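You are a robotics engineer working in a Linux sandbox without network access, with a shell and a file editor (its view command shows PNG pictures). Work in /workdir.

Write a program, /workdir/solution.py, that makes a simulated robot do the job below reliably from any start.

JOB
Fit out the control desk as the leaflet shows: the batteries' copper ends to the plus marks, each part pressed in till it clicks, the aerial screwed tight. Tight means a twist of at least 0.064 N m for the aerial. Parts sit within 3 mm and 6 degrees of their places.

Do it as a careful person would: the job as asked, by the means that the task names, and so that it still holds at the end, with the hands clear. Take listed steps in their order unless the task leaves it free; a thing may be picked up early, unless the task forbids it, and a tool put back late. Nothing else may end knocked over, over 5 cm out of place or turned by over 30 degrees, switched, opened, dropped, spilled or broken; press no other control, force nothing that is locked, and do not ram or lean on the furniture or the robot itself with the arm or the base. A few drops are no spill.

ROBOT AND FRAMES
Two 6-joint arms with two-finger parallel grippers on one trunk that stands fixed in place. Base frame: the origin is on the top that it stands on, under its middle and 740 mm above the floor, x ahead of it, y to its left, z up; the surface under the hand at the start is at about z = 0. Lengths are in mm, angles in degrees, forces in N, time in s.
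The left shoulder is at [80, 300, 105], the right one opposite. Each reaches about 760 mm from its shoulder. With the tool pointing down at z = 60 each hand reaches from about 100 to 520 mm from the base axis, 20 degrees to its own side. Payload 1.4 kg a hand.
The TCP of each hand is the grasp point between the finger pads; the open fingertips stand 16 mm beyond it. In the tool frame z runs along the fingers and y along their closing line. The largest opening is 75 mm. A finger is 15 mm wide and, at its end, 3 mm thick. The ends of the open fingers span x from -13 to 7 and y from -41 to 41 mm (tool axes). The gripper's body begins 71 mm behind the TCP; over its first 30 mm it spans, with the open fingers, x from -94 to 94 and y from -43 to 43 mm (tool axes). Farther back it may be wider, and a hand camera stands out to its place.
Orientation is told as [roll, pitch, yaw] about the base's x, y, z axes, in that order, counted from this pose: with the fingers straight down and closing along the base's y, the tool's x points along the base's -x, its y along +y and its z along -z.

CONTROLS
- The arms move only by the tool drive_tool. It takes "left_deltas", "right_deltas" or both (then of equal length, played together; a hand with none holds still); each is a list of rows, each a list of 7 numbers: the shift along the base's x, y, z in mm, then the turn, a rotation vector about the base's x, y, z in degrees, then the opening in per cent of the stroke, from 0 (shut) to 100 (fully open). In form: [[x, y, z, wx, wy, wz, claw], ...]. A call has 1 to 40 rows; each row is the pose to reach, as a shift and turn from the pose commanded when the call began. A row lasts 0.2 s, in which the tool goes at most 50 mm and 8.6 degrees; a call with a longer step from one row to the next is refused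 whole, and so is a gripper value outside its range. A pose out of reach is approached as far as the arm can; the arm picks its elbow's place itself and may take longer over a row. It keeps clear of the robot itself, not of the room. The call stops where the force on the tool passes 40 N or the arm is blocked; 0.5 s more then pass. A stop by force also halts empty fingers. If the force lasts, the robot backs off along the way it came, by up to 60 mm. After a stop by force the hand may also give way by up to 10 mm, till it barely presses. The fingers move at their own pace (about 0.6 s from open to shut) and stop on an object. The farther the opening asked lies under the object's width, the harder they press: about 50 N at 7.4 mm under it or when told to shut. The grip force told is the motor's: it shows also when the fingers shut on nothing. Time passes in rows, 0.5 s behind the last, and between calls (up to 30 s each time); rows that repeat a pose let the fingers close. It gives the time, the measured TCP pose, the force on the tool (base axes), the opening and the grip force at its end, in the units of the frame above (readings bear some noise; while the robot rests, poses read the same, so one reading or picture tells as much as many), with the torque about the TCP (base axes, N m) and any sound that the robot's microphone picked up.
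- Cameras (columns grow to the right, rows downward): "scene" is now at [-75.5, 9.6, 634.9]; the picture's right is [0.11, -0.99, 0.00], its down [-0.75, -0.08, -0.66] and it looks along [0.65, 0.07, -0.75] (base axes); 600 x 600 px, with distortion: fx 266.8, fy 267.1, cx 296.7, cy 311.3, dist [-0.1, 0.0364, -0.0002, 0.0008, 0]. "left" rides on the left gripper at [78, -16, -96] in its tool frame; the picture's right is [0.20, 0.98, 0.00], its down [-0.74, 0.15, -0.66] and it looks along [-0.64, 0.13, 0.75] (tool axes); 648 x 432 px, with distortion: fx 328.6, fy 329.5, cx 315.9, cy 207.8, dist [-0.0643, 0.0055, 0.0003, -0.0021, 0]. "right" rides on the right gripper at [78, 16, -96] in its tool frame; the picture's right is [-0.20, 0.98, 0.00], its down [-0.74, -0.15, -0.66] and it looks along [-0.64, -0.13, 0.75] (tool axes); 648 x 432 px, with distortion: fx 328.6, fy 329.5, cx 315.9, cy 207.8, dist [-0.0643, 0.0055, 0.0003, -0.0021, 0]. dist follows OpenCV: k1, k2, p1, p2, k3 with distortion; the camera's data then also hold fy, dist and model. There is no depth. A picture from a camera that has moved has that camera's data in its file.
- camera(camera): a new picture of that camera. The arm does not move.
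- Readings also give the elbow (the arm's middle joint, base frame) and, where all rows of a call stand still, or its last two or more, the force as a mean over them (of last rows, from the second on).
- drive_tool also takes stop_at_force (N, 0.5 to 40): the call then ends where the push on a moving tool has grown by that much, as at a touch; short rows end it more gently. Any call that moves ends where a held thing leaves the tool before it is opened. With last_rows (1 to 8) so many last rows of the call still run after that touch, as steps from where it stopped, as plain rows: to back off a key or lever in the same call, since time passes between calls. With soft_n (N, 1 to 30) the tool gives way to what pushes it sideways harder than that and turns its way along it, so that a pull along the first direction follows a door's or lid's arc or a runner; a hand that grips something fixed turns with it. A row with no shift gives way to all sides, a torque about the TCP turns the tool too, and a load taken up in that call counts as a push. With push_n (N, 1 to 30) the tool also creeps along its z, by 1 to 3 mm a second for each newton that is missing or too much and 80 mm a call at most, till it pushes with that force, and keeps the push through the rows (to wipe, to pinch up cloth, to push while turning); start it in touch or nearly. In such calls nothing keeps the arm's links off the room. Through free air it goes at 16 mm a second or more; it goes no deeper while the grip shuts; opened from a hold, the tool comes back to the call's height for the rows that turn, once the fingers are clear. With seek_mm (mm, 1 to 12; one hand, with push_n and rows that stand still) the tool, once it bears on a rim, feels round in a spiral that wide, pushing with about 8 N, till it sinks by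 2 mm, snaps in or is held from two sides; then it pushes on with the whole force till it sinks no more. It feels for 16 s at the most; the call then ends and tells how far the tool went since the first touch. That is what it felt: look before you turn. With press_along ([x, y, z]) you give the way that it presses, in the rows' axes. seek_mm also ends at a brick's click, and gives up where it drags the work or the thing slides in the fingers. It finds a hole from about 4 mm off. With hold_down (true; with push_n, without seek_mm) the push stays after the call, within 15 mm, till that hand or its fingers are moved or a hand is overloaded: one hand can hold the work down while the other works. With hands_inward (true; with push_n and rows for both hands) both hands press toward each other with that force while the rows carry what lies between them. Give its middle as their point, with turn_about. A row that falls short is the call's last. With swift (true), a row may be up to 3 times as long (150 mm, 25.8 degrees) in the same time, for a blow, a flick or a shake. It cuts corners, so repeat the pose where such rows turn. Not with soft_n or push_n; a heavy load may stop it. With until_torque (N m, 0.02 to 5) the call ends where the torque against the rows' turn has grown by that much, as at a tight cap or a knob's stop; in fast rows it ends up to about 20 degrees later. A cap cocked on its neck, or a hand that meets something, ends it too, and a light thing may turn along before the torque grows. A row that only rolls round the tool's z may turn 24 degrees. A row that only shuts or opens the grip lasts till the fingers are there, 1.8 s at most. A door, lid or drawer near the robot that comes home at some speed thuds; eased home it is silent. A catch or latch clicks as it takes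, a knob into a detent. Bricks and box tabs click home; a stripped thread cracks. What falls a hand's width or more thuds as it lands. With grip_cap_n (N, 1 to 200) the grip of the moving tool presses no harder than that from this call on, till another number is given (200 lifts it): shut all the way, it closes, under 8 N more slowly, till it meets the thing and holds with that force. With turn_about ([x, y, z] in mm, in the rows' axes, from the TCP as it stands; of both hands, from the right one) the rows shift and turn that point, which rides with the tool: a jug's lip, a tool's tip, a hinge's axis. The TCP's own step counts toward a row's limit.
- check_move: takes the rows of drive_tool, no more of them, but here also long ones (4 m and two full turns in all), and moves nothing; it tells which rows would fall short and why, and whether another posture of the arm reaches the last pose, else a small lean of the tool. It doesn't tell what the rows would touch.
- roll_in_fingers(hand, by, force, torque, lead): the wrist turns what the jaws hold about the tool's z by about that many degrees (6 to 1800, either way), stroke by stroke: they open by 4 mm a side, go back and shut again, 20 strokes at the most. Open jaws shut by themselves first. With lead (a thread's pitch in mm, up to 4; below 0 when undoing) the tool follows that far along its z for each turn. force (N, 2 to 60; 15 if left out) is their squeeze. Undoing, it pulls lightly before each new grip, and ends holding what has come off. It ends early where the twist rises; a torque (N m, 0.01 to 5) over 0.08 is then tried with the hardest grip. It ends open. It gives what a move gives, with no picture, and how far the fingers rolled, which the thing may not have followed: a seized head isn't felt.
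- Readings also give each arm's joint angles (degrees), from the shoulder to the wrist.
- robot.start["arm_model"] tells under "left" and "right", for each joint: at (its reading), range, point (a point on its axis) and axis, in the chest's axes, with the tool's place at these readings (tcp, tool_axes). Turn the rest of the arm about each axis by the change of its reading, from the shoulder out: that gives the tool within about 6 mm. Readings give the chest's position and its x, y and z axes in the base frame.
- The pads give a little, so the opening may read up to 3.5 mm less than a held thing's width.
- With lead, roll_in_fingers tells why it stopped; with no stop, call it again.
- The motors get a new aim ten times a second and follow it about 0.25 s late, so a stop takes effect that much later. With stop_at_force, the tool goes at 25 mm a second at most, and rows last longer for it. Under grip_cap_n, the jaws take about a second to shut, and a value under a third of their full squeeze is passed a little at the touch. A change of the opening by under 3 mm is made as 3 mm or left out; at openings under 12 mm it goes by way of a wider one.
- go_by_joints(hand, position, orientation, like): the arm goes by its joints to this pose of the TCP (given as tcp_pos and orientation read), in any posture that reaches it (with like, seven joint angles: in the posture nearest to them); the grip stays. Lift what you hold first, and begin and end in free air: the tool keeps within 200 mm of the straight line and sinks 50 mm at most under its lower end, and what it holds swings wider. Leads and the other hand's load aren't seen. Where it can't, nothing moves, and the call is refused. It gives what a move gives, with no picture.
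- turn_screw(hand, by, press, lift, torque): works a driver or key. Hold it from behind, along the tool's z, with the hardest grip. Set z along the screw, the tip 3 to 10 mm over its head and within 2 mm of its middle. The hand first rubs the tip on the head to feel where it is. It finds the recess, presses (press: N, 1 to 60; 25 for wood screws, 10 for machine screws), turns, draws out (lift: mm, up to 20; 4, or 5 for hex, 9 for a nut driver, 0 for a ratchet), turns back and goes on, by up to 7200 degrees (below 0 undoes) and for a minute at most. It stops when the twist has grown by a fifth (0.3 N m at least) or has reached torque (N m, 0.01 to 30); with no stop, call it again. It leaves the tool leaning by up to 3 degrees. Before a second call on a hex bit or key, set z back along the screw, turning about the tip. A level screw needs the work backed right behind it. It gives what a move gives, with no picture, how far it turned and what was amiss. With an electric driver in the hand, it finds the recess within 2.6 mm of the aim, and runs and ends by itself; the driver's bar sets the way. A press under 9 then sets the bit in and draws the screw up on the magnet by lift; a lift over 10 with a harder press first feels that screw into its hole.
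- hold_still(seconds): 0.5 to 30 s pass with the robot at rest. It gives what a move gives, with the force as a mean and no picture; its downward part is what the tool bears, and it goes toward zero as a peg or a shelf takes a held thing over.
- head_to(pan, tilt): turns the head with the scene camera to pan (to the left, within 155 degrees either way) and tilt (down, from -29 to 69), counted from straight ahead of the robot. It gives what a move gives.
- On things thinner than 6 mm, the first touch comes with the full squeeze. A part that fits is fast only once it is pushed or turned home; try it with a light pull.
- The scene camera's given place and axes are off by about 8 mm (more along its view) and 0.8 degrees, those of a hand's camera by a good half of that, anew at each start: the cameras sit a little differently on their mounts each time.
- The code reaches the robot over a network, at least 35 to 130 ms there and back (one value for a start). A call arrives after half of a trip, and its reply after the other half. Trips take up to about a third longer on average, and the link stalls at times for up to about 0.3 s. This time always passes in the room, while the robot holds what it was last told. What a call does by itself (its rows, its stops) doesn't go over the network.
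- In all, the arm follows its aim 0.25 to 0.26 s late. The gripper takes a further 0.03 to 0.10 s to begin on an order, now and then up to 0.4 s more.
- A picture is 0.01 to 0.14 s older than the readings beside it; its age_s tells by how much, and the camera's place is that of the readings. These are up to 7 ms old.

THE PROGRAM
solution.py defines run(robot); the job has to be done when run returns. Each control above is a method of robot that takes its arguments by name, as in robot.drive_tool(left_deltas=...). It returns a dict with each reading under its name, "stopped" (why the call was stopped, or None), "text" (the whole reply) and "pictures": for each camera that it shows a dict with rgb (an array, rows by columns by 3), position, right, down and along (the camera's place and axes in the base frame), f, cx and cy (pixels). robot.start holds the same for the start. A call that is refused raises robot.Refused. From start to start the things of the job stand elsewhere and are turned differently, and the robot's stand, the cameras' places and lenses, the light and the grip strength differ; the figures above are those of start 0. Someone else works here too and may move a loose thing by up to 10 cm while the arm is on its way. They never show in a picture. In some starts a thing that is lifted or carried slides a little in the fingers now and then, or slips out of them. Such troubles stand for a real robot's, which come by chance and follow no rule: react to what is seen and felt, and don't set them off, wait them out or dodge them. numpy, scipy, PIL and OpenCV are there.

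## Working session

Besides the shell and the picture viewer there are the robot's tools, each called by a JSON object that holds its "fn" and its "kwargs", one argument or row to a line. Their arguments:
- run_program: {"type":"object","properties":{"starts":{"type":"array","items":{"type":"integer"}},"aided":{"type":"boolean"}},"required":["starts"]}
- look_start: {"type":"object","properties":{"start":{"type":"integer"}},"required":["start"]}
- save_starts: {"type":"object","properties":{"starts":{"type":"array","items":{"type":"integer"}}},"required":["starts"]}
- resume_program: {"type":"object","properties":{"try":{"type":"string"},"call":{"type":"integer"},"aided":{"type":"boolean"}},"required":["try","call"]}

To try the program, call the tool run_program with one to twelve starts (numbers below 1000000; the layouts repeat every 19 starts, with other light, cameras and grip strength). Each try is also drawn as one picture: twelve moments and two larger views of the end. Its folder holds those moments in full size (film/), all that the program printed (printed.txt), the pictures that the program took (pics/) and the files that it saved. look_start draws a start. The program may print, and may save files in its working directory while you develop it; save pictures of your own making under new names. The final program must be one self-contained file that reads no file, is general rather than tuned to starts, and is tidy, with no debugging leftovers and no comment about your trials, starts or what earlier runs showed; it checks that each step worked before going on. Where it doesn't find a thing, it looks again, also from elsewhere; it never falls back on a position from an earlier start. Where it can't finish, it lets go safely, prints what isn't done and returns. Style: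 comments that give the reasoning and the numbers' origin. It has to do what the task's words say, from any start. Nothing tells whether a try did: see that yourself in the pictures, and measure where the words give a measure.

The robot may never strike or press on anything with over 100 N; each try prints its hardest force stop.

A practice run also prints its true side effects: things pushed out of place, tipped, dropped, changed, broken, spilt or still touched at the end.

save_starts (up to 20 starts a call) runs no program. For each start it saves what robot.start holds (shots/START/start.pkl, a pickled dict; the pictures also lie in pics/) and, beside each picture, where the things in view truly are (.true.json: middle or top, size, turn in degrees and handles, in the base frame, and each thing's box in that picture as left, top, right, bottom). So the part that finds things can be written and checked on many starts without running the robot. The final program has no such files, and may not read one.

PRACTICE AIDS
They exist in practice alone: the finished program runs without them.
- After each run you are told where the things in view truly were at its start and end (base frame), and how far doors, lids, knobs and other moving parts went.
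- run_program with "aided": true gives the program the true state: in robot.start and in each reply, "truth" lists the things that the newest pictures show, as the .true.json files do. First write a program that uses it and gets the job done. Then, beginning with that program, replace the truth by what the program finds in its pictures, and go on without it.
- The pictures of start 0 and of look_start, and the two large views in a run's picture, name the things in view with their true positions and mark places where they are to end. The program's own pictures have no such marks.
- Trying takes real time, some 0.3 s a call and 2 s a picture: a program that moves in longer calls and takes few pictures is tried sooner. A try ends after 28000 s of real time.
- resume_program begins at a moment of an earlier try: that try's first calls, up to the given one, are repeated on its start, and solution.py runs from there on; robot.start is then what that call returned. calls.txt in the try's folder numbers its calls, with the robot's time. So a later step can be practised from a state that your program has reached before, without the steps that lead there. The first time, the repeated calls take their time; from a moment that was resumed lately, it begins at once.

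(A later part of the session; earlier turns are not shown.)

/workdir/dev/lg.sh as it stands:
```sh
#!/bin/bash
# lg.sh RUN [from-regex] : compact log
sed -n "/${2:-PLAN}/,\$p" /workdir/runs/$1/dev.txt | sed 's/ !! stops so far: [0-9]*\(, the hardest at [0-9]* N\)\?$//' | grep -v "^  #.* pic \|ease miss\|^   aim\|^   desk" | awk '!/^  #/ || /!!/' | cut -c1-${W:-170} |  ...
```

```bash
cd /workdir; ls runs/021_start78; sed -n 1,40p runs/021_start78/dev.txt | cut -c1-200; W=190 dev/lg.sh 021_start78 | head -150
```

```text
calls.txt
dev.txt
film
film.png
keep.pkl
pics
printed.txt
solution.py
scene [302.1  88.6 -18.6] 0.66 0.82
  #1 drive r 9r [-115.3 -107.9  291.8  -13.8  -60.5  -22.7  100. ] t 5.4 [ 281.6 -402.3  406.6] [ -0.3 -59.6 -24.6] [ 0.2  0.3 -3.8] 74.9
  #2 drive l 7r [-114.8 -188.8   36.    -5.9  -15.2  -44.7  100. ] t 7.7 [283.7 108.1 147.8] [ -0.2 -14.8 -44.9] [ 4.5 -2.9  3.4] 74.9
  #3 pic 1 left
  desk [ 7.   5.5  3.7 -0.8 -1.1 -2.4] 0.95 324.44 mount 0.95
  #4 drive l 17r [ 19.2 -19.2   3.6  -4.7  17.5 119.2 100. ] t 16.4 [302.1  86.8 153.4] [-0.4  0.4 74.9] [-0.8  0.4  0.4] 74.9
  #5 pic 2 left
  desk [-1.6  0.9 -1.1 -0.1  0.4  0.1] 0.93 369.68 mount 0.95
  #6 drive l 21r [  14.    44.3   20.4  -15.   -26.5 -161.9  100. ] t 22.0 [315.3 133.4 172.3] [ -8.4 -19.4 -88. ] [-4.7  1.4 -2.9] 74.9
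  #7 drive l 5r [  8.2  -5.9 -30.2  -7.3  -6.2 -28.7 100. ] t 23.7 [325.3 129.3 141.4] [  -0.4  -25.  -119.8] [-4.4  0.3 -3. ] 74.9
  #8 pic 3 left
  desk [-0.8  1.6 -0.9  0.   0.2 -0. ] 0.97 365.03 mount 0.95
    found battery [311.  -89.4  15.6] up [ 0. -0.  1.] 0.47 []
    found battery [360.8 267.4  16.6] up [ 0. -0.  1.] 0.82 []
    found radio module [ 284.8 -172.8   26.2] up [0. 0. 1.] 0.52 []
    found trim knob [215.7 -95.6  19. ] up [-0. -0.  1.] 0.81 []
    found arming plug [ 236.9 -143.2   18.8] up [ 0.  1. -0.] 0.79 []
    found joystick module [308.1 -89.   24.2] up [ 0.  1. -0.] 0.99 ['battery']
    found battery [252.2 294.   15.4] up [0. 0. 1.] 0.73 []
    found battery [361.5 267.6  15.9] up [-0.  0.  1.] 0.98 ['battery']
    found battery [298.3 294.4  15.9] up [-0.  0.  1.] 0.87 []
    found aerial [353.5 399.7  14.8] up [-0.   1.  -0.1] 0.77 []
  #9 drive l 20r [-40.8 277.2 268.3 -33.9 -31.1 139.3 100. ] t 35.9 [286.2 404.1 410.9] [  0.3 -59.9  24.6] [-0.3  1.3  4.9] 74.9
  #10 drive r 17r [  -4.4  466.4 -268.3  -11.5   36.6   82.1  100. ] t 40.2 [279.5  62.6 147.4] [ -0.1 -25.3  60.1] [2.3 3.9 3.3] 74.9
  #11 pic 4 right
  desk [ 4.  13.1 11.3  2.  -1.9  1.9] 0.87 355.4 mount 0.99
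  #12 drive r 9r [-22.2  38.4   0.    0.   -0.  -60.  100. ] t 46.7 [256.8  99.5 142.8] [  0.1 -25.    0.2] [-1.5 -8.6 -5.5] 74.9
  #13 pic 5 right
  desk [-1.   0.   0.5  0.2 -0.1  0.3] 0.88 300.8 mount 0.99
  #14 drive r 16r [ 55.9 -42.9   0.   -0.   -0.  105.  100. ] t 51.1 [313.5  57.4 139.7] [  0.4 -24.5 104.8] [1.6 1.9 1.7] 74.9
  #15 pic 6 right
  desk [ 0.8 -0.9 -1.3 -0.1  0.2 -0.1] 0.89 388.24 mount 0.99
    found joystick module [446.9 295.5  24.4] up [-0.  1.  0.] 0.99 []
    found battery [484.6 312.9   6.7] up [0. 0. 1.] 0.44 []
    found battery cover [ 402.5 -235.5   17. ] up [0. 0. 1.] 0.73 []
  #16 drive r 10r [ -34.6 -273.2   21.7  -23.1    4.7  -57.8  100. ] t 59.9 [ 278.6 -214.6  164. ] [-0.7 -2.5 47.2] [2.5 2.  1.2] 74.9
  #17 pic 7 right
    found radio module [ 283.9 -176.4   21.8] up [ 0. -0.  1.] 0.9 ['radio module']
  #18 drive r 12r [   5.4 -188.7  246.6   12.5  -59.8  -64.7  100. ] t 64.2 [ 284.5 -404.2  407.4] [ -0.5 -59.5 -24.2] [ 0.  -1.   3.4] 74.9
  #19 drive l 17r [  65.  -116.  -248.9   39.7   57.5 -104.5  100. ] t 68.5 [348.8 288.2 162. ] [  1.7  -1.  -92.2] [ 1.7 -0.6  1.5] 74.9
PLAN battery [248.5 294.6  15.9] left 0 5.25 False
    found battery [247.  292.3  15.2] up [ 0. -0.  1.] 0.95 ['battery']
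   hover battery [247.  292.3  15.9] moved [2.7 0.1] cost 4.0 score 0.95 rise -0.66
   load [ 2.1 -0.1  0.2 -0.1 -0.2 -0.1] support 0.92 w 12.9 moved
   load [0. 0. 0. 0. 0. 0.] support 0.8 w 12.9 
   load [-0.1 -0.   0.1 -0.  -0.2 -0. ] support 0.67 w 12.9 moved
   load [0. 0. 0. 0. 0. 0.] support 0.66 w 12.9 
   touch [-0.6  0.1  4.5 -0.1 -0.2  0. ] of 10 z 50.28
   chance 0.96
  #57 drive l 4r [ 0.7  1.9 -9.   0.7 -0.1 -0.   0. ] t 123.8 [279.3 104.2  45. ] [ -0.6  -0.4 -21.3] [-0.4  0.9  5.4] 12.9 !! heard: snap
   seated [-0.3  0.1 -1.5 -0.3 -0.6  0.7] 0.77 0.78
    found battery [457.5 299.3  13.5] up [-0.2  0.   1. ] 0.44 []
PLAN battery [292.7 293.4  15.9] left 0 5.42 False
   hover battery [294.8 295.   15.8] moved [2.7 0.3] cost 4.49 score 0.98 rise 0.22
   load [ 0.1 -0.3 -0.3 -0.1  0.9  0.1] support 0.93 w 12.9 moved
   load [-0.  -0.  -0.1 -0.   0.  -0.1] support 0.75 w 12.9 moved
   load [0. 0. 0. 0. 0. 0.] support 0.74 w 12.9 
   load [-0.1 -0.   0.   0.  -0.5  0. ] support 0.84 w 12.9 moved
   touch [-0.3 -0.9  6.7 -0.2 -0.5 -0. ] of 10 z 52.45
   chance 0.71
  #96 drive l 4r [ -1.2   2.8 -15.9   0.9   0.4  -0.    0. ] t 175.8 [331.3  87.7  44.4] [ -0.4  -2.1 -20.9] [ 1.9 -1.3 13.4] 12.9 !! heard: snap
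   seated [-0.1  0.2 -1.6 -0.3 -0.8  0.6] 0.78 0.77
PLAN battery [355.8 270.6  15.8] left 0 26.71 False
   hover battery [355.5 270.3  15.9] moved [0.4 0.3] cost 25.07 score 0.99 rise -0.08
   load [ 0.8 -0.  -0.9 -0.1  0.  -0.2] support 0.92 w 12.9 moved
   load [ 0.  -0.1  0.1  0.  -0.1  0. ] support 0.72 w 12.9 moved
   load [-0.   0.  -0.  -0.   0.1  0. ] support 0.62 w 12.9 moved
   load [ 0.5 -0.3 -0.8  0.   0.6 -0.2] support 0.68 w 12.9 
   touch [-0.1  0.   7.2  0.   0.7  0.2] of 10 z 51.56
   chance 0.75
  #134 drive l 4r [  0.5   3.4 -14.6   1.1  -0.2  -0.    0. ] t 225.5 [267.5  71.9  43.8] [ -1.1  -1.  -21.2] [ 2.2 -1.  11.7] 12.9 !! heard: snap
   seated [-0.   0.1 -1.5 -0.1 -0.2  0.6] 0.7 0.91
PLAN battery [484.6 312.9  12.7] left 2 31.07 False
    doubt battery [484.6 312.9  12.7] 0.0 0.03
SETBACK the battery isn't as it was last seen
SETBACK no battery is found that can be taken
    found battery [130.8 363.9   8.9] up [ 0. -0.  1.] 0.99 []
PLAN battery [130.8 363.9   7. ] left 0 31.85 False
  #185 check l 10r [-211.    79.9 -105.5    1.5    0.2    6.2  100. ] t None !! left hand would fall short: row 8, 9, 10 (row 8: the arm would meet the robot's body; short by 13.0 mm and 0.0
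SETBACK the arm can't get that close to itself
PLAN battery [130.8 363.9   7. ] left 0 44.57 False
  #186 check l 9r [-208.5   79.5 -106.1    0.9    8.1    6.3  100. ] t None !! left hand would fall short: row 8, 9 (row 8: the arm would meet the robot's body; short by 46.0 mm and 0.0 degr
SETBACK the arm can't get that close to itself
PLAN battery [130.8 363.9   7. ] left 0 76.68 False
  #187 check l 10r [-213.7   80.2 -105.3    2.    -7.7    6.1  100. ] t None !! left hand would fall short: row 8, 9, 10 (row 8: the arm would meet the robot's body; short by 24.0 mm and 1.0
SETBACK the arm can't get that close to itself
PLAN battery [130.8 363.9   7. ] left 30 109.63 True
  #188 check l 9r [-210.6   97.9 -105.1    1.     8.2    6.3  100. ] t None !! left hand would fall short: row 7, 8, 9 (row 7: the arm would meet the robot's body; short by 4.0 mm and 0.0 de
SETBACK the arm can't get that close to itself
PLAN battery [130.8 363.9   7. ] left 30 118.8 True
  #189 check l 10r [-213.2   98.2 -104.5    1.6    0.3    6.2  100. ] t None !! left hand would fall short: row 8, 9, 10 (row 8: the arm would meet the robot's body; short by 11.0 mm and 0.0
SETBACK the arm can't get that close to itself
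PLAN battery [130.8 363.9   7. ] left 1 119.87 True
  #190 check l 10r [-212.    83.2 -106.8  -10.4   -0.3    6.   100. ] t None !! left hand would fall short: row 8, 9, 10 (row 8: the arm would meet the robot's body; short by 11.0 mm and 1.0
SETBACK the arm can't get that close to itself
PLAN battery [130.8 363.9   7. ] left 20 138.64 True
  #191 check l 9r [-206.1   60.9 -105.1    0.8    8.1    6.3  100. ] t None !! left hand would fall short: row 7, 8, 9 (row 7: the arm would meet the robot's body; short by 20.0 mm and 1.0 d
SETBACK the arm can't get that close to itself
PLAN battery [130.8 363.9   7. ] left 17 140.42 True
  #192 check l 14r [-202.5   79.1 -109.7  -20.2   20.6  -82.2  100. ] t None !! left hand would fall short: row 13 (row 13: the arm would meet the robot's body; short by 11.0 mm and 0.0 degr
SETBACK the arm can't get that close to itself
PLAN battery [130.8 363.9   7. ] left 30 147.3 True
  #193 check l 11r [-216.1   98.5 -104.4    2.1   -7.6    6.1  100. ] t None !! left hand would fall short: row 9, 10, 11 (row 9: the arm would meet the robot's body; short by 19.0 mm and 1.
SETBACK the arm can't get that close to itself
SETBACK no battery is found that can be taken
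    found battery [132.2 364.    8.1] up [0. 0. 1.] 0.86 ['battery']
PLAN battery [132.2 364.    7.1] left 0 48.26 False
  #196 check l 9r [-139.2  150.6 -105.2    1.1   -0.2   50.3  100. ] t None !! left hand would fall short: row 7, 8, 9 (row 7: the arm would meet the robot's body; short by 15.0 mm and 4.0 d
SETBACK the arm can't get that close to itself
PLAN battery [132.2 364.    7.1] left 0 60.38 False
  #197 check l 9r [-136.7  150.2 -105.9    3.8    7.5   50.4  100. ] t None !! left hand would fall short: row 8, 9 (row 8: the arm would meet the robot's body; short by 44.0 mm and 0.0 degr
SETBACK the arm can't get that close to itself
PLAN battery [132.2 364.    7.1] left 1 70.37 False
  #198 check l 10r [-140.1  154.  -106.6  -10.3    4.1   50.   100. ] t None !! left hand would fall short: row 8, 9, 10 (row 8: the arm would meet the robot's body; short by 10.0 mm and 3.0
SETBACK the arm can't get that close to itself
PLAN battery [132.2 364.    7.1] left 1 86.65 False
  #199 check l 10r [-137.7  153.7 -107.    -7.7   11.7   50.9  100. ] t None !! left hand would fall short: row 9, 10 (row 9: the arm would meet the robot's body; short by 44.0 mm and 1.0 de
SETBACK the arm can't get that close to itself
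PLAN battery [132.2 364.    7.1] left 0 89.51 False
  #200 check l 9r [-134.5  149.8 -106.9    6.5   15.3   50.3  100. ] t None !! left hand would fall short: row 8, 9 (row 8: the arm would meet the robot's body; short by 18.0 mm and 0.0 degr
SETBACK the arm can't get that close to itself
PLAN battery [132.2 364.    7.1] left 2 97.55 False
  #201 check l 9r [-138.2  146.6 -104.7   12.5   -4.5   50.3  100. ] t None !! left hand would fall short: row 6, 7, 8, 9 (row 6: the arm would meet the robot's body; short by 10.0 mm and 2.
SETBACK the arm can't get that close to itself
PLAN battery [132.2 364.    7.1] left 0 98.34 False
  #202 check l 10r [-141.9  151.1 -105.    -1.5   -7.9   50.1  100. ] t None !! left hand would fall short: row 8, 9, 10 (row 8: the arm would meet the robot's body; short by 23.0 mm and 6.0
SETBACK the arm can't get that close to itself
PLAN battery [132.2 364.    7.1] left 1 117.82 False
  #203 check l 11r [-142.7  154.3 -106.5  -12.9   -3.6   49.   100. ] t None !! left hand would fall short: row 9, 10, 11 (row 9: the arm would meet the robot's body; short by 20.0 mm and 5.
SETBACK the arm can't get that close to itself
PLAN battery [132.2 364.    7.1] left 2 118.3 False
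  #204 check l 9r [-135.8  146.1 -105.6   15.1    3.3   49.5  100. ] t None !! left hand would fall short: row 7, 8, 9 (row 7: the arm would meet the robot's body; short by 26.0 mm and 6.0 d
SETBACK the arm can't get that close to itself
PLAN battery [132.2 364.    7.1] left 30 123.71 True
  #205 check l 9r [-138.5  168.6 -104.8    3.9    7.5   50.4  100. ] t None !! left hand would fall short: row 8, 9 (row 8: the arm would meet the robot's body; short by 44.0 mm and 0.0 degr
SETBACK the arm can't get that close to itself
PLAN battery [132.2 364.    7.1] left 30 134.36 True
  #206 check l 10r [-141.1  169.  -104.2    1.2   -0.2   50.3  100. ] t None !! left hand would fall short: row 8, 9, 10 (row 8: the arm would meet the robot's body; short by 9.0 mm and 2.0 
SETBACK the arm can't get that close to itself
PLAN battery [132.2 364.    7.1] left 18 142.97 True
  #207 check l 10r [-130.1  149.7 -110.3  -11.7   29.4  -38.6  100. ] t None !! every row is in reach
   hover battery [127.  361.2   7.2] moved [5.9 0.3] cost 47.65 score 0.86 rise 3.01
  #214 drive l 2r [-3.4  1.1 -7.3  0.2 -0.2  0.  77.3] t 375.1 [143.2 365.4  27.2] [-0.4 31.   3.2] [ 0.7 -0.4 -0.7] 58.1 !! left hand out of reach, approached as far as the arm can: row 1 (
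SETBACK the arm fell short of a pose
    found battery [459.3 292.8  14.2] up [-0.3 -0.   1. ] 0.45 []
    found battery [129.3 365.2   7.9] up [0. 0. 1.] 0.95 []
PLAN battery [129.3 365.2   6.8] left 20 144.26 True
  #218 check l 28r [-140.4   -6.  -104.1  -10.1   32.8 -172.6  100. ] t None !! left hand would fall short: row 24, 25, 26, 27, 28 (row 24: joint 4 at its end (1 is at the shoulder); short b
SETBACK the arm can't get that close to itself
PLAN battery [129.3 365.2   6.8] left 15 145.25 True
  #219 check l 15r [-145.1   13.2 -103.3  -23.7  -24.7   92.6  100. ] t None !! left hand would fall short: row 11, 12, 13, 14, 15 (row 11: the arm would meet the robot's body; short by 5.0 
SETBACK the arm can't get that close to itself
PLAN battery [129.3 365.2   6.8] left 17 151.09 True
  #220 check l 15r [-138.    12.3 -107.2   -2.8   -1.3   95.7  100. ] t None !! left hand would fall short: row 14 (row 14: the arm would meet the robot's body; short by 24.0 mm and 0.0 degr
SETBACK the arm can't get that close to itself
PLAN battery [129.3 365.2   6.8] left 20 151.72 True
  #221 check l 29r [-143.    -5.5 -103.4    1.9   33.4 -171.3  100. ] t None !! left hand would fall short: row 24, 25, 26, 27, 28, 29 (row 24: the arm would meet the robot's body; short by 
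SETBACK the arm can't get that close to itself
PLAN battery [129.3 365.2   6.8] left 35 158.59 True
  #222 check l 7r [-140.    29.6 -104.   -21.6    6.7    6.6  100. ] t None !! left hand would fall short: row 5, 6, 7 (row 5: the arm would meet the robot's body; short by 31.0 mm and 5.0 d
SETBACK the arm can't get that close to itself
PLAN battery [129.3 365.2   6.8] left 17 162.36 True
  #223 check l 15r [-139.7   12.5 -105.7   -8.8   -8.    95.2  100. ] t None !! left hand would fall short: row 14, 15 (row 14: the arm would meet the robot's body; short by 42.0 mm and 0.0 
SETBACK the arm can't get that close to itself
PLAN battery [129.3 365.2   6.8] left 30 166.8 True
  #224 check l 27r [-142.1   30.6 -105.4  -22.4   32.4 -172.9  100. ] t None !! left hand would fall short: row 25, 26, 27 (row 25: the arm would meet the robot's body; short by 5.0 mm and 2
SETBACK the arm can't get that close to itself
PLAN battery [129.3 365.2   6.8] left 20 173.07 True
  #225 check l 28r [-138.1   -6.4 -105.2  -22.3   32.  -173.   100. ] t None !! left hand would fall short: row 24, 25, 26, 27, 28 (row 24: the arm would meet the robot's body; short by 1.0 
SETBACK the arm can't get that close to itself
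PLAN battery [129.3 365.2   6.8] left 30 173.9 True
  #226 check l 29r [-149.9   31.7 -103.6   13.4   34.1 -169.3  100. ] t None !! left hand would fall short: row 24, 25, 26, 27, 28, 29 (row 24: the arm would meet the robot's body; short by 
SETBACK the arm can't get that close to itself
PLAN battery [129.3 365.2   6.8] left 35 175.64 True
  #227 check l 7r [-138.    29.4 -105.7  -21.9   14.6    8.1  100. ] t None !! left hand would fall short: row 5, 6, 7 (row 5: the arm would meet the robot's body; short by 13.0 mm and 2.0 d
SETBACK the arm can't get that close to itself
PLAN battery [129.3 365.2   6.8] left 31 178.53 True
  #228 check l 29r [-145.4   24.6 -103.3    0.6   62.4 -163.3  100. ] t None !! left hand would fall short: row 26, 27, 28, 29 (row 26: the arm would meet the robot's body; short by 4.0 mm a
SETBACK the arm can't get that close to itself
PLAN battery [129.3 365.2   6.8] left 5 185.95 True
  #229 check l 6r [-136.5   10.5 -106.8  -22.1   14.7    8.1  100. ] t None !! left hand would fall short: row 4, 5, 6 (row 4: the arm would meet the robot's body; short by 16.0 mm and 3.0 d
SETBACK the arm can't get that close to itself
PLAN battery [129.3 365.2   6.8] left 25 193.08 True
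  #230 check l 6r [-134.6   -8.5 -105.9  -22.3   14.7    8.1  100. ] t None !! left hand would fall short: row 4, 5, 6 (row 4: the arm would meet the robot's body; short by 17.0 mm and 3.0 d
SETBACK the arm can't get that close to itself
PLAN battery [129.3 365.2   6.8] left 31 204.35 True
  #231 check l 28r [-143.    24.2 -104.3  -11.    62.4 -165.9  100. ] t None !! left hand would fall short: row 26, 27, 28 (row 26: the arm would meet the robot's body; short by 8.0 mm and 3
SETBACK the arm can't get that close to itself
PLAN battery [129.3 365.2   6.8] left 37 217.78 True
  #232 check l 6r [-138.4   21.8 -107.1   -2.6   15.9    5.7  100. ] t None !! left hand would fall short: row 4, 5, 6 (row 4: the arm would meet the robot's body; short by 29.0 mm and 3.0 d
```

View /workdir/runs/021_start78/film.png

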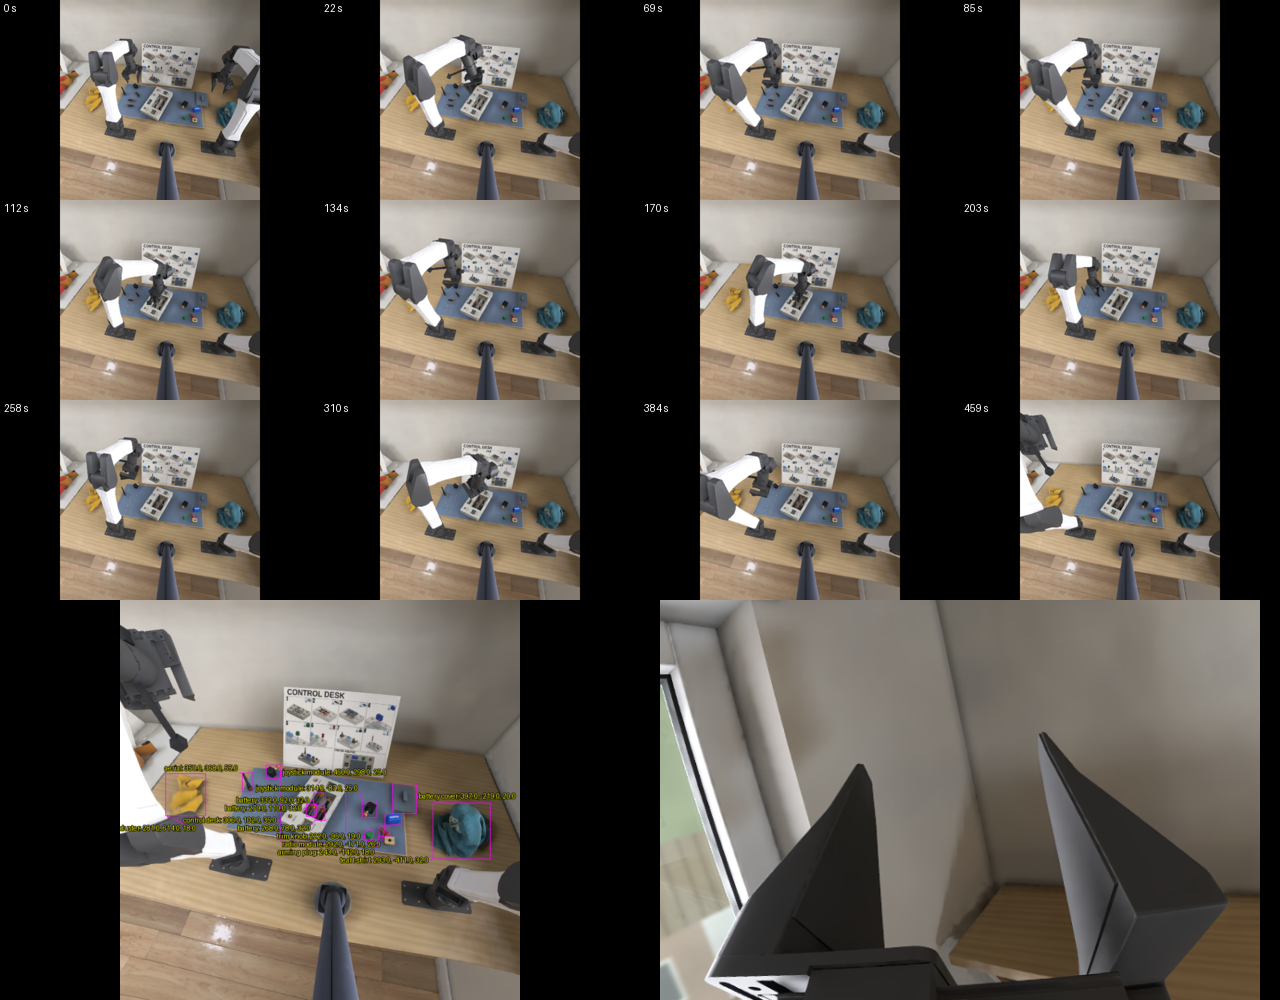

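```bash
cd /workdir; grep -n "#20[7-9]\|#21[0-7]" runs/021_start78/dev.txt | cut -c1-420; ls -la dev/probe*.pkl dev/own.pkl; grep -ln "probe" dev/*.py; cat dev/devtools.py
```

```text
335:  #207 check l 10r [-130.1  149.7 -110.3  -11.7   29.4  -38.6  100. ] t None !! every row is in reach
336:  #208 drive l 8r [-106.3  151.2 -107.3  -11.7   29.4  -38.6   77.3] t 369.9 [169.6 367.7  56.5] [-0.6 30.5  3.3] [-2.9 -1.9  0.5] 58.1
337:  #209 pic 57 left
339:  #210 drive l 1r [-5.2 -3.1  3.2  0.3  0.  -0.1 77.3] t 371.2 [165.1 366.1  57.7] [-0.2 30.7  3.5] [ 1.4 -0.1  0. ] 58.1
340:  #211 drive l 2r [-10.6  -0.5 -17.2   0.   -0.   -0.   77.3] t 372.3 [154.1 364.7  40.6] [-0.2 30.7  3.6] [ 2.3 -0.7 -0.4] 58.1
341:  #212 drive l 2r [-4.6  0.6 -7.   0.   0.  -0.1 77.3] t 373.3 [151.1 365.7  33. ] [-0.1 30.4  3.6] [-0.6 -0.4  1.4] 58.1
342:  #213 drive l 2r [-5.7  0.4 -6.5 -0.1  0.2 -0.1 77.3] t 374.3 [143.2 365.4  27.2] [-0.4 31.   3.2] [ 0.1 -0.3  1.1] 58.1
343:  #214 drive l 2r [-3.4  1.1 -7.3  0.2 -0.2  0.  77.3] t 375.1 [143.2 365.4  27.2] [-0.4 31.   3.2] [ 0.7 -0.4 -0.7] 58.1 !! left hand out of reach, approached as far as the arm can: row 1 (row 1: the arm would meet the robot's body; short by 3.0 mm and 0.0 degrees)
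345:  #215 drive l 6r [-0.2 -0.1 35.3 -0.   0.   0.  77.3] t 376.9 [142.8 365.6  58.7] [-0.4 31.2  3. ] [ 0.4 -0.4 -2.5] 58.1
346:  #216 drive l 13r [135.3  -6.5  98.7  -7.1  -8.3 -95.3 100. ] t 381.2 [277.2 359.2 157.6] [  0.3  20.9 -91.9] [-0.5  0.8 -1.5] 74.9
347:  #217 pic 58 left
-rw-r--r-- 1 agent agent    276 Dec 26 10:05 dev/own.pkl
-rw-r--r-- 1 agent agent  89649 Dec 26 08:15 dev/probe.pkl
-rw-r--r-- 1 agent agent 349124 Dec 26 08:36 dev/probe2.pkl
-rw-r--r-- 1 agent agent 422715 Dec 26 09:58 dev/probe3.pkl
dev/exp3.py
dev/exp4.py
dev/exp8.py
dev/final_candidate_021.py
dev/lib.py
dev/lib018.py
dev/sol020.py
dev/t14.py
dev/t17.py
dev/t24.py
dev/t25.py
import pickle as _pickle, time as _time, json as _json
np.set_printoptions(precision=1, suppress=True, linewidth=220)
_LOG = open("dev.txt", "w")
def log(*a):
    print(*[round(float(x), 2) if isinstance(x, (float, np.floating)) else x for x in a], file=_LOG); _LOG.flush()
_KEEP = open("keep.pkl", "wb")
def keep(tag, **k):
    """dumps records; Views are stored without their pixels (pics/ has them, in order)"""
    def slim(v):
        if isinstance(v, View):
            return dict(n=v.picture.get("n"), cam=v.picture.get("cam"), pose=v.pose, balance=v.balance)
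        return v
    _pickle.dump((tag, {a: slim(b) for a, b in k.items()}), _KEEP); _KEEP.flush()
class Spy:
    def __init__(s, robot):
        s.r = robot; s.start = robot.start; s.Refused = robot.Refused; s.n = 0; s.pics = 0; s.truth = list(robot.start.get("truth", [])); s.t = 0
    def __getattr__(s, name):
        def call(**k):
            r = getattr(s.r, name)(**k); s.n += 1
            if "truth" in r: s.truth = r["truth"]
            if name == "camera":
                s.pics += 1; r["pictures"][k["camera"]].update(n=s.pics, cam=k["camera"]); log(f"  #{s.n} pic {s.pics} {k['camera']}"); return r
            h = k.get("hand") or ("left" if "left_deltas" in k else "right" if "right_deltas" in k else s.__dict__.get("h", "left")); s.h = h
            extra = [l for l in r["text"].split("\n") if not l.startswith(("left_", "right_", "time", "chest", "head", "left joints", "right joints")) and l.strip()]
            s.t = r.get("time", s.t)
            log(f"  #{s.n} {name[:5]} {h[0]}", *[f"{len(b)}r {np.round(b[-1], 1)}" if "deltas" in a else f"{a}={b}" for a, b in k.items() if a != "hand"], "t", r.get("time"),
                *[np.array(r[h + "_" + a]) for a in ("tcp_pos", "orientation", "wrist_force", "gripper_width")] if "time" in r else [], *(["!!"] + extra if extra else []))
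            return r
        return call
```

```bash
cd /workdir/dev; cat exp3.py; echo ------; cat exp4.py; echo -----; cat exp8.py; echo -----; cat t24.py; echo ----; cat t25.py; grep -n "#18[5-9]\|#19[0-3]" ../runs/021_start78/dev.txt | cut -c1-420
```

```text
def run(robot):
    robot,cal,arms,things=setup(robot);boxes=truth_boxes(things)
    L,R=arms['left'],arms['right'];rng=np.random.default_rng(1)
    travel(R,PARK+[-30,0,0,0,0,0],boxes)
    calibrate(L,boxes,2)
    def rec(tag): keep(tag,aim=L.aim,read=L.read,reply={k:v for k,v in L.reply.items() if k not in('pictures','truth')})
    p=apply(cal.desk,[(-88,15,0)])[0]
    for yaw in(-30,50):
        T=shift(*p)@rot_z(yaw)@TOOL_DOWN@shift(z=-66)
        travel(L,cal.joints('left',T),boxes);L.grip(0);rec('move');home=L.aim
        for i in range(36):
            s=(12,2,1,5,1,.5)[i%6]
            L.play(poses_between(L.aim,nudged(home if i%6==0 else L.aim,rng.uniform(-1,1,6)*[s,s,s,s/3,s/3,s/3]),6,3));rec('move')
        L.straight(T@shift(z=40));rec('move')
        for i in range(7): L.play([shift(z=-2.5)@L.aim,shift(z=-5)@L.aim]);rec('press')
        for i in range(7): L.play([shift(z=2.5)@L.aim,shift(z=5)@L.aim]);rec('release')
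        L.straight(T);rec('move')
    travel(L,cal.joints('left',shift(170,150,170)@rot_z(-50)@TOOL_DOWN),boxes);L.grip(40);n=0
    while n<260:
        T=shift(rng.uniform(-10,200),rng.uniform(0,190),rng.uniform(15,220))@rot_z(rng.uniform(-180,180))@rot_y(rng.normal()*25)@rot_x(rng.normal()*15)@TOOL_DOWN
        q=solve('left',T)
        if joint_room(q)<3: continue
        S=np.r_[carried(T,hand_spheres('left',40)),link_spheres('left',q)];d=(norm(S[:,:2])-S[:,3]).min()
        if not 20<d<125: continue
        n+=1;r=robot.r.check_move(left_deltas=[[*map(float,gap(L.aim,T)),53]]);keep('probe',T=T,q=q,text=r['text'])
    print('done',robot.t,r.keys())
------
def dump(b,tag):
    keep(tag,board=b.board,leaflet=b.leaflet,cal=b.calibration.state,plus=b.plus,things=[(t.kind.name,t.pose,t.score,t.range) for t in b.things],filled=[s.filled for s in b.seats])
def run(robot):
    robot=Spy(robot);t0=_time.process_time();S=Surveyor(robot);b=S.bench
    for arm in S.arms: S.calibrate(arm)
    log('calibrated',robot.t,_time.process_time()-t0)
    S.survey(KINDS,14);b.surveyed=True;dump(b,'survey');keep('arms',mounts=[a.mount for a in S.arms],bal=[a.balance for a in S.arms])
    print('t',robot.t,'cpu %.0f'%(_time.process_time()-t0),'pics',robot.pics,'plus',b.plus,'wanting',[(k.name,b.wanting(k),b.wanting(k,SURE)) for k in KINDS if b.wanting(k,SURE)])
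    if PROBE:
        L=S.arms[0];rng=np.random.default_rng(int(b.desk[0,3]*100));n=0
        S.travel(L,b.calibration.joints('left',shift(300,300,140)@TOOL_DOWN))
        while n<PROBE:
            if n%100==0: L.grip((75,25,45)[n//100%3])
            T=shift(rng.uniform(130,260),300,rng.uniform(5,110))@rot_z(rng.uniform(-120,120))@rot_y(rng.normal()*18)@rot_x(rng.normal()*12)@TOOL_DOWN
            q=solve('left',T)
            if joint_room(q)<3 or own_clearance('left',q,carried(T,hand_spheres('left',40)))>39: continue
            n+=1;r=robot.r.check_move(left_deltas=L.rows([T]));keep('probe',T=T,q=q,text=r['text'],start=L.aim,width=L.width)
-----
def run(robot):
    robot=Spy(robot);S=Fitter(robot);b=S.bench;L,R=S.arms;cal=b.calibration
    rng=np.random.default_rng(int(b.desk[0,3]*100))
    if b.desk[1,3]>50:
        for arm in S.arms: S.calibrate(arm)
        target=np.array([300,110,270.])
        def lookpose(target,dist,dirn):
            n=40000
            T=shift(rng.uniform(100,450,n),rng.uniform(-400,-100,n),rng.uniform(150,450,n))@rot_z(rng.uniform(-180,180,n))@rot_y(rng.uniform(-110,110,n))@rot_z(rng.uniform(-180,180,n))@TOOL_DOWN
            q=cal.joints('right',T);ok=joint_room(q)>8;T,q=T[ok],q[ok];C=T@R.mount
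            d=target-C[:,:3,3];want=C[:,:3,:3]@unit(np.array([0,-.25,1]))
            cost=angle_between(d,want)+abs(norm(d)-dist)/5+angle_between(d,dirn)/2+100*(own_clearance('right',q)<40)
            return q[cost.argmin()]
        def shot():
            v=R.look();keep('hand',view=v,q=L.q,cal=cal.state,width=L.width,rtool=R.tool,rwidth=R.width)
        def go(a,q,o=None): a.follow([q],o)
        S.travel(L,np.array([-35,0,70,85,0,0.]));go(L,np.array([-38,0,85,85,0,0.]),45)
        target=apply(L.tool,[(-30,0,-110)])[0];go(R,lookpose(target,340,np.array([0,1,0.])))
        for roll in (-115,-80,-45,-10,25,60,95,115):
            go(L,np.array([-38,0,85,85,0,roll]));shot()
        for q in ([-38,0,85,50,0,0],[-38,0,85,20,45,0],[-38,0,85,20,-45,60]):
            go(L,np.array(q,float));shot()
        go(L,np.array([-38,0,85,85,0,50.]),10);shot();L.grip(75);shot()
    else:
        S.travel(L,np.array([0,0,80,75,0,0.]));n=0
        while n<700:
            if n%100==0: L.grip((22,50,32)[n//100%3])
            near=n%4==0
            r,az=(rng.uniform(220,380),rng.uniform(-105,-65)) if near else (rng.uniform(90,240),rng.uniform(-110,60))
            T=shift(*BASE['left'])@rot_z(az)@shift(r,0,rng.uniform(15,130))@rot_z(rng.uniform(-180,180))@rot_y(rng.uniform(-60,60)*(rng.random()<.75))@rot_x(rng.normal()*8)@TOOL_DOWN
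            A=shift(*(rot_z(az+90)[:3,0]*110 if near else rot_z(az)[:3,0]*110))@T
            q=solve('left',np.array(poses_between(A,T,12,5)))
            if joint_room(q).min()<3 or own_clearance('left',q[0])<60: continue
            d=norm(np.r_[carried(T,hand_spheres('left',40)),link_spheres('left',q[-1])][:,:2]).min()
            if (d>110 if near else own_clearance('left',q[-1])>45): continue
            aims=list(forward('left',np.linspace(L.q,q[0],7)[1:]))+[T]
            if max(apart(L.aim,a)[1] for a in aims)>170: continue
            n+=1;r=robot.r.check_move(left_deltas=L.rows(aims));keep('probe',T=T,A=aims[-2],text=r['text'],width=L.width)
-----
from data import *
import re,collections
R=[k for run in ('014_start4','014_start13') for t,k in records(run,['probe'])]
X=[]  # T,width,label(0 free,1 hit,2 boundary)
for k in R:
    t=k['text']
    if t.startswith('every'): X.append((k['T'],k['width'],0));continue
    m=re.search(r"row 7 \(row 7: the arm would meet the robot's body; short by ([\d.]+) mm and ([\d.]+)",t)
    if m:
        d=float(m[1]);X.append((k['T'],k['width'],1))
        if float(m[2])<1.5 and d<100: X.append((shift(*unit(k['A'][:3,3]-k['T'][:3,3])*d)@k['T'],k['width'],2))
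for k in pickle.load(open('probe2.pkl','rb')):
    if 'joint' not in k['text']: X.append((k['T'],k['width'],int('body' in k['text'])))
T=np.array([x[0] for x in X]);W=np.array([x[1] for x in X]);Y=np.array([x[2] for x in X]);Q=solve('left',T)
pickle.dump((T,W,Y,Q),open('probe3.pkl','wb'))
own=own_clearance('left',Q);print(np.bincount(Y))
for y in range(3): print(y,np.percentile(own[Y==y],[0,1,5,25,50,75,95,99,100]))
S=np.array([carried(t,hand_spheres('left',w)) for t,w in zip(T,W)])
pole=(norm(S[...,:2])-S[...,3]).min(1)
for i in np.flatnonzero((Y>0)&(own>15))[:40]: print(Y[i],own[i].round(),Q[i],T[i,:3,3],'pole',pole[i].round())
print('free pole',np.sort(pole[Y==0])[:10])
----
from data import *
from scipy.optimize import minimize
T,W,Y,Q=pickle.load(open('probe3.pkl','rb'))
ok=np.isfinite(Q).all(1)&(Y<2);T,W,Y,Q=T[ok],W[ok],Y[ok],Q[ok]
sh,el,pi,ya,_=link_frames('left',Q);TS=inverse(sh)@T;PS=inverse(sh)@pi
def dist(p):
    balls=np.array([(p[0],0,p[1]),(p[2],-17,p[3]),(p[4],0,p[5]),(-44,0,-166)]);r=np.array([p[6],p[7],p[8],p[9]])
    Psh=apply(TS,balls);Pw=apply(T,balls);Pb=Pw-BASE['left']
    up=norm(Psh-np.clip(Psh,(p[10],0,p[11]),(p[10],0,264)))
    base=norm(Pb-np.clip(Pb,(0,0,0),(0,0,p[12])))-p[13]
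    plate=norm(Pb-np.clip(Pb,(0,-p[14],p[15]),(0,p[14],p[15])))-p[16]
    pole=norm(Pw-np.clip(Pw,(p[17],0,0),(p[17],0,700)))-p[18]
    bar=norm(Pw-np.clip(Pw,(p[19],-300,p[20]),(p[19],300,p[20])))-p[21]
    return np.concatenate([d-r for d in (up,base,plate,pole,bar)],1)
sg=np.where(Y==1,1,-1)
def loss(p,s):
    D=dist(p);d=-s*np.log(np.exp(-D/s).sum(1)+1e-300)
    return np.log1p(np.logaddexp(0,sg*d/2)).mean()
rng=np.random.default_rng(int(sys.argv[1]))
for i in range(3):
    p0=np.array([-27,-76,72,-123,0,0,93,60,50,60,11,9,78,20,90,0,0,-10,-5,0,10,0.])+rng.normal(size=22)*8
    res=minimize(lambda p:loss(p,2.)+2e-6*np.sum((p-p0)**2),p0,method='L-BFGS-B',options=dict(maxiter=120,eps=.05));D=dist(res.x);d=D.min(1)
    print(round(res.fun,3),'errors',((d<0)!=(Y==1)).sum(),res.x.round(0),'\n',np.bincount(D[Y>0].argmin(1),minlength=20).reshape(5,4).tolist())
    print(np.percentile(d[Y==0],[0,1,5]),np.percentile(d[Y==1],[90,95,99,100]))
271:  #185 check l 10r [-211.    79.9 -105.5    1.5    0.2    6.2  100. ] t None !! left hand would fall short: row 8, 9, 10 (row 8: the arm would meet the robot's body; short by 13.0 mm and 0.0 degrees; no clear posture reaches the last pose from here; it does with the tool turned by [-2.0, 30.0, 1.0] degrees about the base axes)
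274:  #186 check l 9r [-208.5   79.5 -106.1    0.9    8.1    6.3  100. ] t None !! left hand would fall short: row 8, 9 (row 8: the arm would meet the robot's body; short by 46.0 mm and 0.0 degrees; no clear posture reaches the last pose from here; it does with the tool turned by [-2.0, 30.0, 0.0] degrees about the base axes)
277:  #187 check l 10r [-213.7   80.2 -105.3    2.    -7.7    6.1  100. ] t None !! left hand would fall short: row 8, 9, 10 (row 8: the arm would meet the robot's body; short by 24.0 mm and 1.0 degrees; no clear posture reaches the last pose from here)
280:  #188 check l 9r [-210.6   97.9 -105.1    1.     8.2    6.3  100. ] t None !! left hand would fall short: row 7, 8, 9 (row 7: the arm would meet the robot's body; short by 4.0 mm and 0.0 degrees; no clear posture reaches the last pose from here; it does with the tool turned by [-22.0, 20.0, 3.0] degrees about the base axes)
283:  #189 check l 10r [-213.2   98.2 -104.5    1.6    0.3    6.2  100. ] t None !! left hand would fall short: row 8, 9, 10 (row 8: the arm would meet the robot's body; short by 11.0 mm and 0.0 degrees; no clear posture reaches the last pose from here; it does with the tool turned by [-2.0, 30.0, 1.0] degrees about the base axes)
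286:  #190 check l 10r [-212.    83.2 -106.8  -10.4   -0.3    6.   100. ] t None !! left hand would fall short: row 8, 9, 10 (row 8: the arm would meet the robot's body; short by 11.0 mm and 1.0 degrees; no clear posture reaches the last pose from here)
289:  #191 check l 9r [-206.1   60.9 -105.1    0.8    8.1    6.3  100. ] t None !! left hand would fall short: row 7, 8, 9 (row 7: the arm would meet the robot's body; short by 20.0 mm and 1.0 degrees; no clear posture reaches the last pose from here; it does with the tool turned by [-22.0, 20.0, 3.0] degrees about the base axes)
292:  #192 check l 14r [-202.5   79.1 -109.7  -20.2   20.6  -82.2  100. ] t None !! left hand would fall short: row 13 (row 13: the arm would meet the robot's body; short by 11.0 mm and 0.0 degrees; another posture of the arm reaches the last pose)
295:  #193 check l 11r [-216.1   98.5 -104.4    2.1   -7.6    6.1  100. ] t None !! left hand would fall short: row 9, 10, 11 (row 9: the arm would meet the robot's body; short by 19.0 mm and 1.0 degrees; no clear posture reaches the last pose from here)
```

```bash
cd /workdir; ls shots | tr '\n' ' '; cat > dev/t57.py <<'EOF'
import glob,json,re,numpy as np,collections
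import matplotlib; matplotlib.use('Agg')
EOF
python3 -c "import matplotlib" ; cat shots/0/pics/*scene*.true.json | head -c 1500; ls runs | tr '\n' ' '
```

```text
0 1 10 11 12 13 14 15 16 17 18 2 3 4 5 6 7 8 9 {"time_s": 0.0, "things": [{"name": "control desk", "centre": [324.0, 73.0, 35.0], "size": [234.0, 134.0, 52.0], "yaw": -104.0, "tilt": 0, "foot_top_z": [9.0, 61.0], "box": [238, 314, 339, 386]}, {"name": "battery", "centre": [202.0, 290.0, 16.0], "size": [50.0, 14.0, 14.0], "yaw": -54.0, "tilt": 0, "foot_top_z": [9.0, 23.0], "box": [186, 375, 208, 389]}, {"name": "battery", "centre": [256.0, 244.0, 16.0], "size": [50.0, 14.0, 14.0], "yaw": 89.0, "tilt": 8, "foot_top_z": [8.0, 24.0], "box": [211, 361, 231, 369]}, {"name": "battery", "centre": [302.0, 244.0, 16.0], "size": [50.0, 14.0, 14.0], "yaw": -91.0, "tilt": 8, "foot_top_z": [8.0, 24.0], "box": [217, 347, 236, 354]}, {"name": "battery", "centre": [453.0, 67.0, 16.0], "size": [50.0, 14.0, 14.0], "yaw": -37.0, "tilt": 0, "foot_top_z": [9.0, 23.0], "box": [290, 308, 305, 320]}, {"name": "battery cover", "centre": [401.0, -240.0, 20.0], "size": [124.0, 84.0, 22.0], "yaw": 95.0, "tilt": 0, "foot_top_z": [9.0, 31.0], "box": [379, 324, 428, 350]}, {"name": "radio module", "centre": [314.0, -232.0, 22.0], "size": [43.0, 26.0, 34.0], "yaw": 74.0, "tilt": 90, "foot_top_z": [9.0, 35.0], "box": [395, 353, 415, 373]}, {"name": "trim knob", "centre": [234.0, -121.0, 19.0], "size": [26.0, 26.0, 19.0], "yaw": 106.0, "tilt": 0, "foot_top_z": [9.0, 28.0], "box": [358, 382, 370, 394]}, {"name": "arming plug", "centre": [246.0, -191.0, 18.0], "size": [18.0, 18.0, 36.0], "yaw": 28.0, "tilt": 90, "foot_top_z": [9.0, 27.0], "box": [385, 380, 3002_start1 003_start12 004_start12 005_start12 006_start10 006_start18 006_start25 006_start6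 007_start26 007_start6 008_start13 008_start18 008_start6 008_start7 009_start12 009_start6 010_start0 010_start5 011_start2 011_start4 012_start2 012_start4 013_start0 013_start13 013_start4 013_start7 014_start13 014_start2 014_start4 015_start0 015_start11 015_start5 016_start19 016_start20 016_start22 016_start23 016_start27 016_start31 017_start22 017_start23 017_start37 018_start40 018_start43 018_start44 018_start45 018_start47 018_start48 018_start49 018_start51 018_start53 018_start54 018_start55 018_start56 019_start57 019_start58 019_start60 019_start61 019_start63 019_start65 019_start67 019_start68 019_start69 019_start71 019_start74 019_start75 020_start57 020_start58 020_start61 020_start67 020_start68 020_start69 021_start76 021_start77 021_start78 021_start79 021_start80 021_start81 021_start82 021_start83 021_start84 021_start85 021_start86 021_start87 Traceback (most recent call last):
  File "<string>", line 1, in <module>
    import matplotlib
ModuleNotFoundError: No module named 'matplotlib'
```

```bash
cd /workdir; for r in runs/01[1-9]* runs/02*; do s=${r##*start}; l=$((s%19)); echo "L$l $(basename $r) $(grep -h '^PLAN battery \[' $r/dev.txt 2>/dev/null | sed 's/PLAN battery \[ *\([0-9.-]*\) *\([0-9.-]*\) .*/\1 \2/' | awk '$1<215{printf "(%d,%d)\n",$1,$2}' | uniq | tr '\n' ' ' | cut -c1-150)"; done | sort -V; python3 - <<'EOF'
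import json,glob
for s in range(19):
    L={}
    for f in glob.glob(f'/workdir/shots/{s}/pics/*.true.json'):
        for t in json.load(open(f))['things']:
            if t['name']=='battery': L[tuple(t['centre'])]=t['yaw']
    print(s,L)
EOF
```

```text
L0 013_start0 (130,61) (188,291) 
L0 015_start0 
L0 016_start19 (190,290) 
L0 019_start57 (188,291) 
L0 020_start57 (188,292) 
L0 021_start76 (189,291) 
L1 016_start20 (203,245) (169,336) 
L1 019_start58 (209,246) (176,335) 
L1 020_start58 (209,247) (176,336) 
L1 021_start77 (203,245) (174,337) (203,245) (174,337) (203,245) 
L2 011_start2 (131,363) (127,362) 
L2 012_start2 
L2 014_start2 
L2 018_start40 (130,363) 
L2 021_start78 (130,363) (132,364) (129,365) (129,364) 
L3 016_start22 (184,146) (117,174) (154,110) 
L3 017_start22 
L3 019_start60 (186,146) (117,178) (164,81) 
L3 021_start79 (184,144) (117,175) 
L4 011_start4 (100,150) 
L4 012_start4 
L4 013_start4 (99,150) 
L4 014_start4 
L4 016_start23 (96,150) (119,-102) 
L4 017_start23 
L4 019_start61 (97,151) (203,73) (38,125) 
L4 020_start61 (98,151) (202,80) 
L4 021_start80 (98,149) (204,75) 
L5 015_start5 
L5 018_start43 (123,154) (185,240) (192,243) (189,210) 
L5 021_start81 (124,152) (184,240) (190,214) 
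L6 018_start44 (141,153) 
L6 019_start63 (142,162) 
L6 021_start82 (140,158) (208,62) 
L7 013_start7 (199,329) 
L7 018_start45 (198,329) 
L7 021_start83 (195,323) 
L8 016_start27 (109,176) 
L8 019_start65 (109,179) 
L8 021_start84 (107,176) 
L9 018_start47 (162,327) 
L9 021_start85 (163,325) (161,328) 
L10 018_start48 (211,319) (207,68) 
L10 019_start67 (206,315) (164,128) (166,132) 
L10 020_start67 (206,315) (164,128) (166,132) (162,128) (165,132) (118,198) (163,20) (165,22) (164,20) (107,103) 
L10 021_start86 (210,320) (212,52) 
L11 015_start11 
L11 018_start49 (196,302) 
L11 019_start68 (196,301) 
L11 020_start68 (198,301) 
L11 021_start87 (196,305) 
L12 016_start31 (58,103) (146,254) 
L12 019_start69 (50,100) (148,106) (144,252) (145,253) (144,254) (149,101) (148,110) (145,103) 
L12 020_start69 (56,99) (147,114) (143,252) (142,253) (148,102) (147,113) 
L13 013_start13 (68,163) (134,81) 
L13 014_start13 
L13 018_start51 (68,165) (139,-113) (68,165) (145,-119) 
L14 019_start71 (133,97) (139,207) 
L15 018_start53 (196,322) (125,-94) 
L16 018_start54 (144,468) 
L17 018_start55 (206,321) (208,319) (202,326) (203,326) 
L17 019_start74 (202,318) 
L18 017_start37 
L18 018_start56 (97,149) (126,-100) (113,-61) (93,-49) 
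L18 019_start75 (100,150) (199,75) 
0 {(202.0, 290.0, 16.0): -54.0, (256.0, 244.0, 16.0): 89.0, (302.0, 244.0, 16.0): -91.0, (453.0, 67.0, 16.0): -37.0}
1 {(172.0, 333.0, 16.0): -93.0, (205.0, 245.0, 16.0): 90.0, (387.0, 251.0, 16.0): 15.0, (406.0, 134.0, 16.0): -66.0}
2 {(255.0, 295.0, 16.0): 90.0, (301.0, 295.0, 16.0): -90.0, (365.0, 270.0, 16.0): 45.0}
3 {(123.0, 172.0, 16.0): 41.0, (190.0, 145.0, 16.0): 34.0, (309.0, 145.0, 16.0): 179.0, (385.0, 110.0, 16.0): -43.0}
4 {(104.0, 148.0, 7.0): -78.0, (272.0, 308.0, 7.0): 154.0, (277.0, 149.0, 16.0): -76.0, (347.0, 145.0, 16.0): -90.0}
5 {(128.0, 152.0, 16.0): 28.0, (191.0, 239.0, 16.0): 116.0, (378.0, 77.0, 16.0): -101.0, (309.0, 148.0, 16.0): 43.0}
6 {(145.0, 159.0, 7.0): 59.0, (255.0, 195.0, 16.0): 90.0, (459.0, 60.0, 16.0): 58.0, (462.0, 189.0, 16.0): 99.0}
7 {(199.0, 327.0, 16.0): 101.0, (255.0, 245.0, 16.0): 90.0, (315.0, 161.0, 16.0): -178.0, (404.0, 236.0, 16.0): -111.0}
8 {(125.0, 175.0, 7.0): -50.0, (249.0, 333.0, 16.0): 136.0, (467.0, 215.0, 16.0): 74.0, (362.0, 179.0, 16.0): -4.0}
9 {(161.0, 321.0, 14.0): -179.0, (255.0, 245.0, 16.0): 90.0, (433.0, -7.0, 16.0): 88.0, (312.0, 240.0, 16.0): -12.0}
10 {(205.0, 317.0, 16.0): -150.0, (255.0, 245.0, 16.0): 90.0, (446.0, 81.0, 16.0): 48.0, (410.0, 256.0, 16.0): -42.0}
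11 {(184.0, 303.0, 16.0): 163.0, (255.0, 386.0, 16.0): 165.0, (301.0, 345.0, 16.0): -90.0, (347.0, 345.0, 16.0): -90.0}
12 {(155.0, 249.0, 12.0): -172.0, (60.0, 103.0, 7.0): 160.0, (281.0, 217.0, 16.0): 121.0, (436.0, -12.0, 16.0): -162.0}
13 {(67.0, 163.0, 7.0): -165.0, (256.0, 169.0, 16.0): 90.0, (406.0, 156.0, 16.0): -106.0, (354.0, 109.0, 16.0): -14.0}
14 {(142.0, 207.0, 16.0): 121.0, (133.0, 95.0, 16.0): 5.0, (352.0, 143.0, 16.0): 89.0, (297.0, 145.0, 16.0): -90.0}
15 {(196.0, 320.0, 16.0): -60.0, (255.0, 245.0, 16.0): 90.0, (501.0, 149.0, 7.0): 92.0, (469.0, 241.0, 16.0): -91.0}
16 {(127.0, 471.0, 7.0): 134.0, (246.0, 375.0, 16.0): -132.0, (456.0, 337.0, 16.0): 127.0, (468.0, 190.0, 16.0): -77.0}
17 {(206.0, 319.0, 16.0): -26.0, (248.0, 245.0, 16.0): 91.0, (294.0, 246.0, 16.0): -89.0, (287.0, 187.0, 16.0): 167.0}
18 {(107.0, 151.0, 7.0): -59.0, (251.0, 147.0, 16.0): 90.0, (367.0, 92.0, 16.0): 170.0, (369.0, 153.0, 16.0): -117.0}
```

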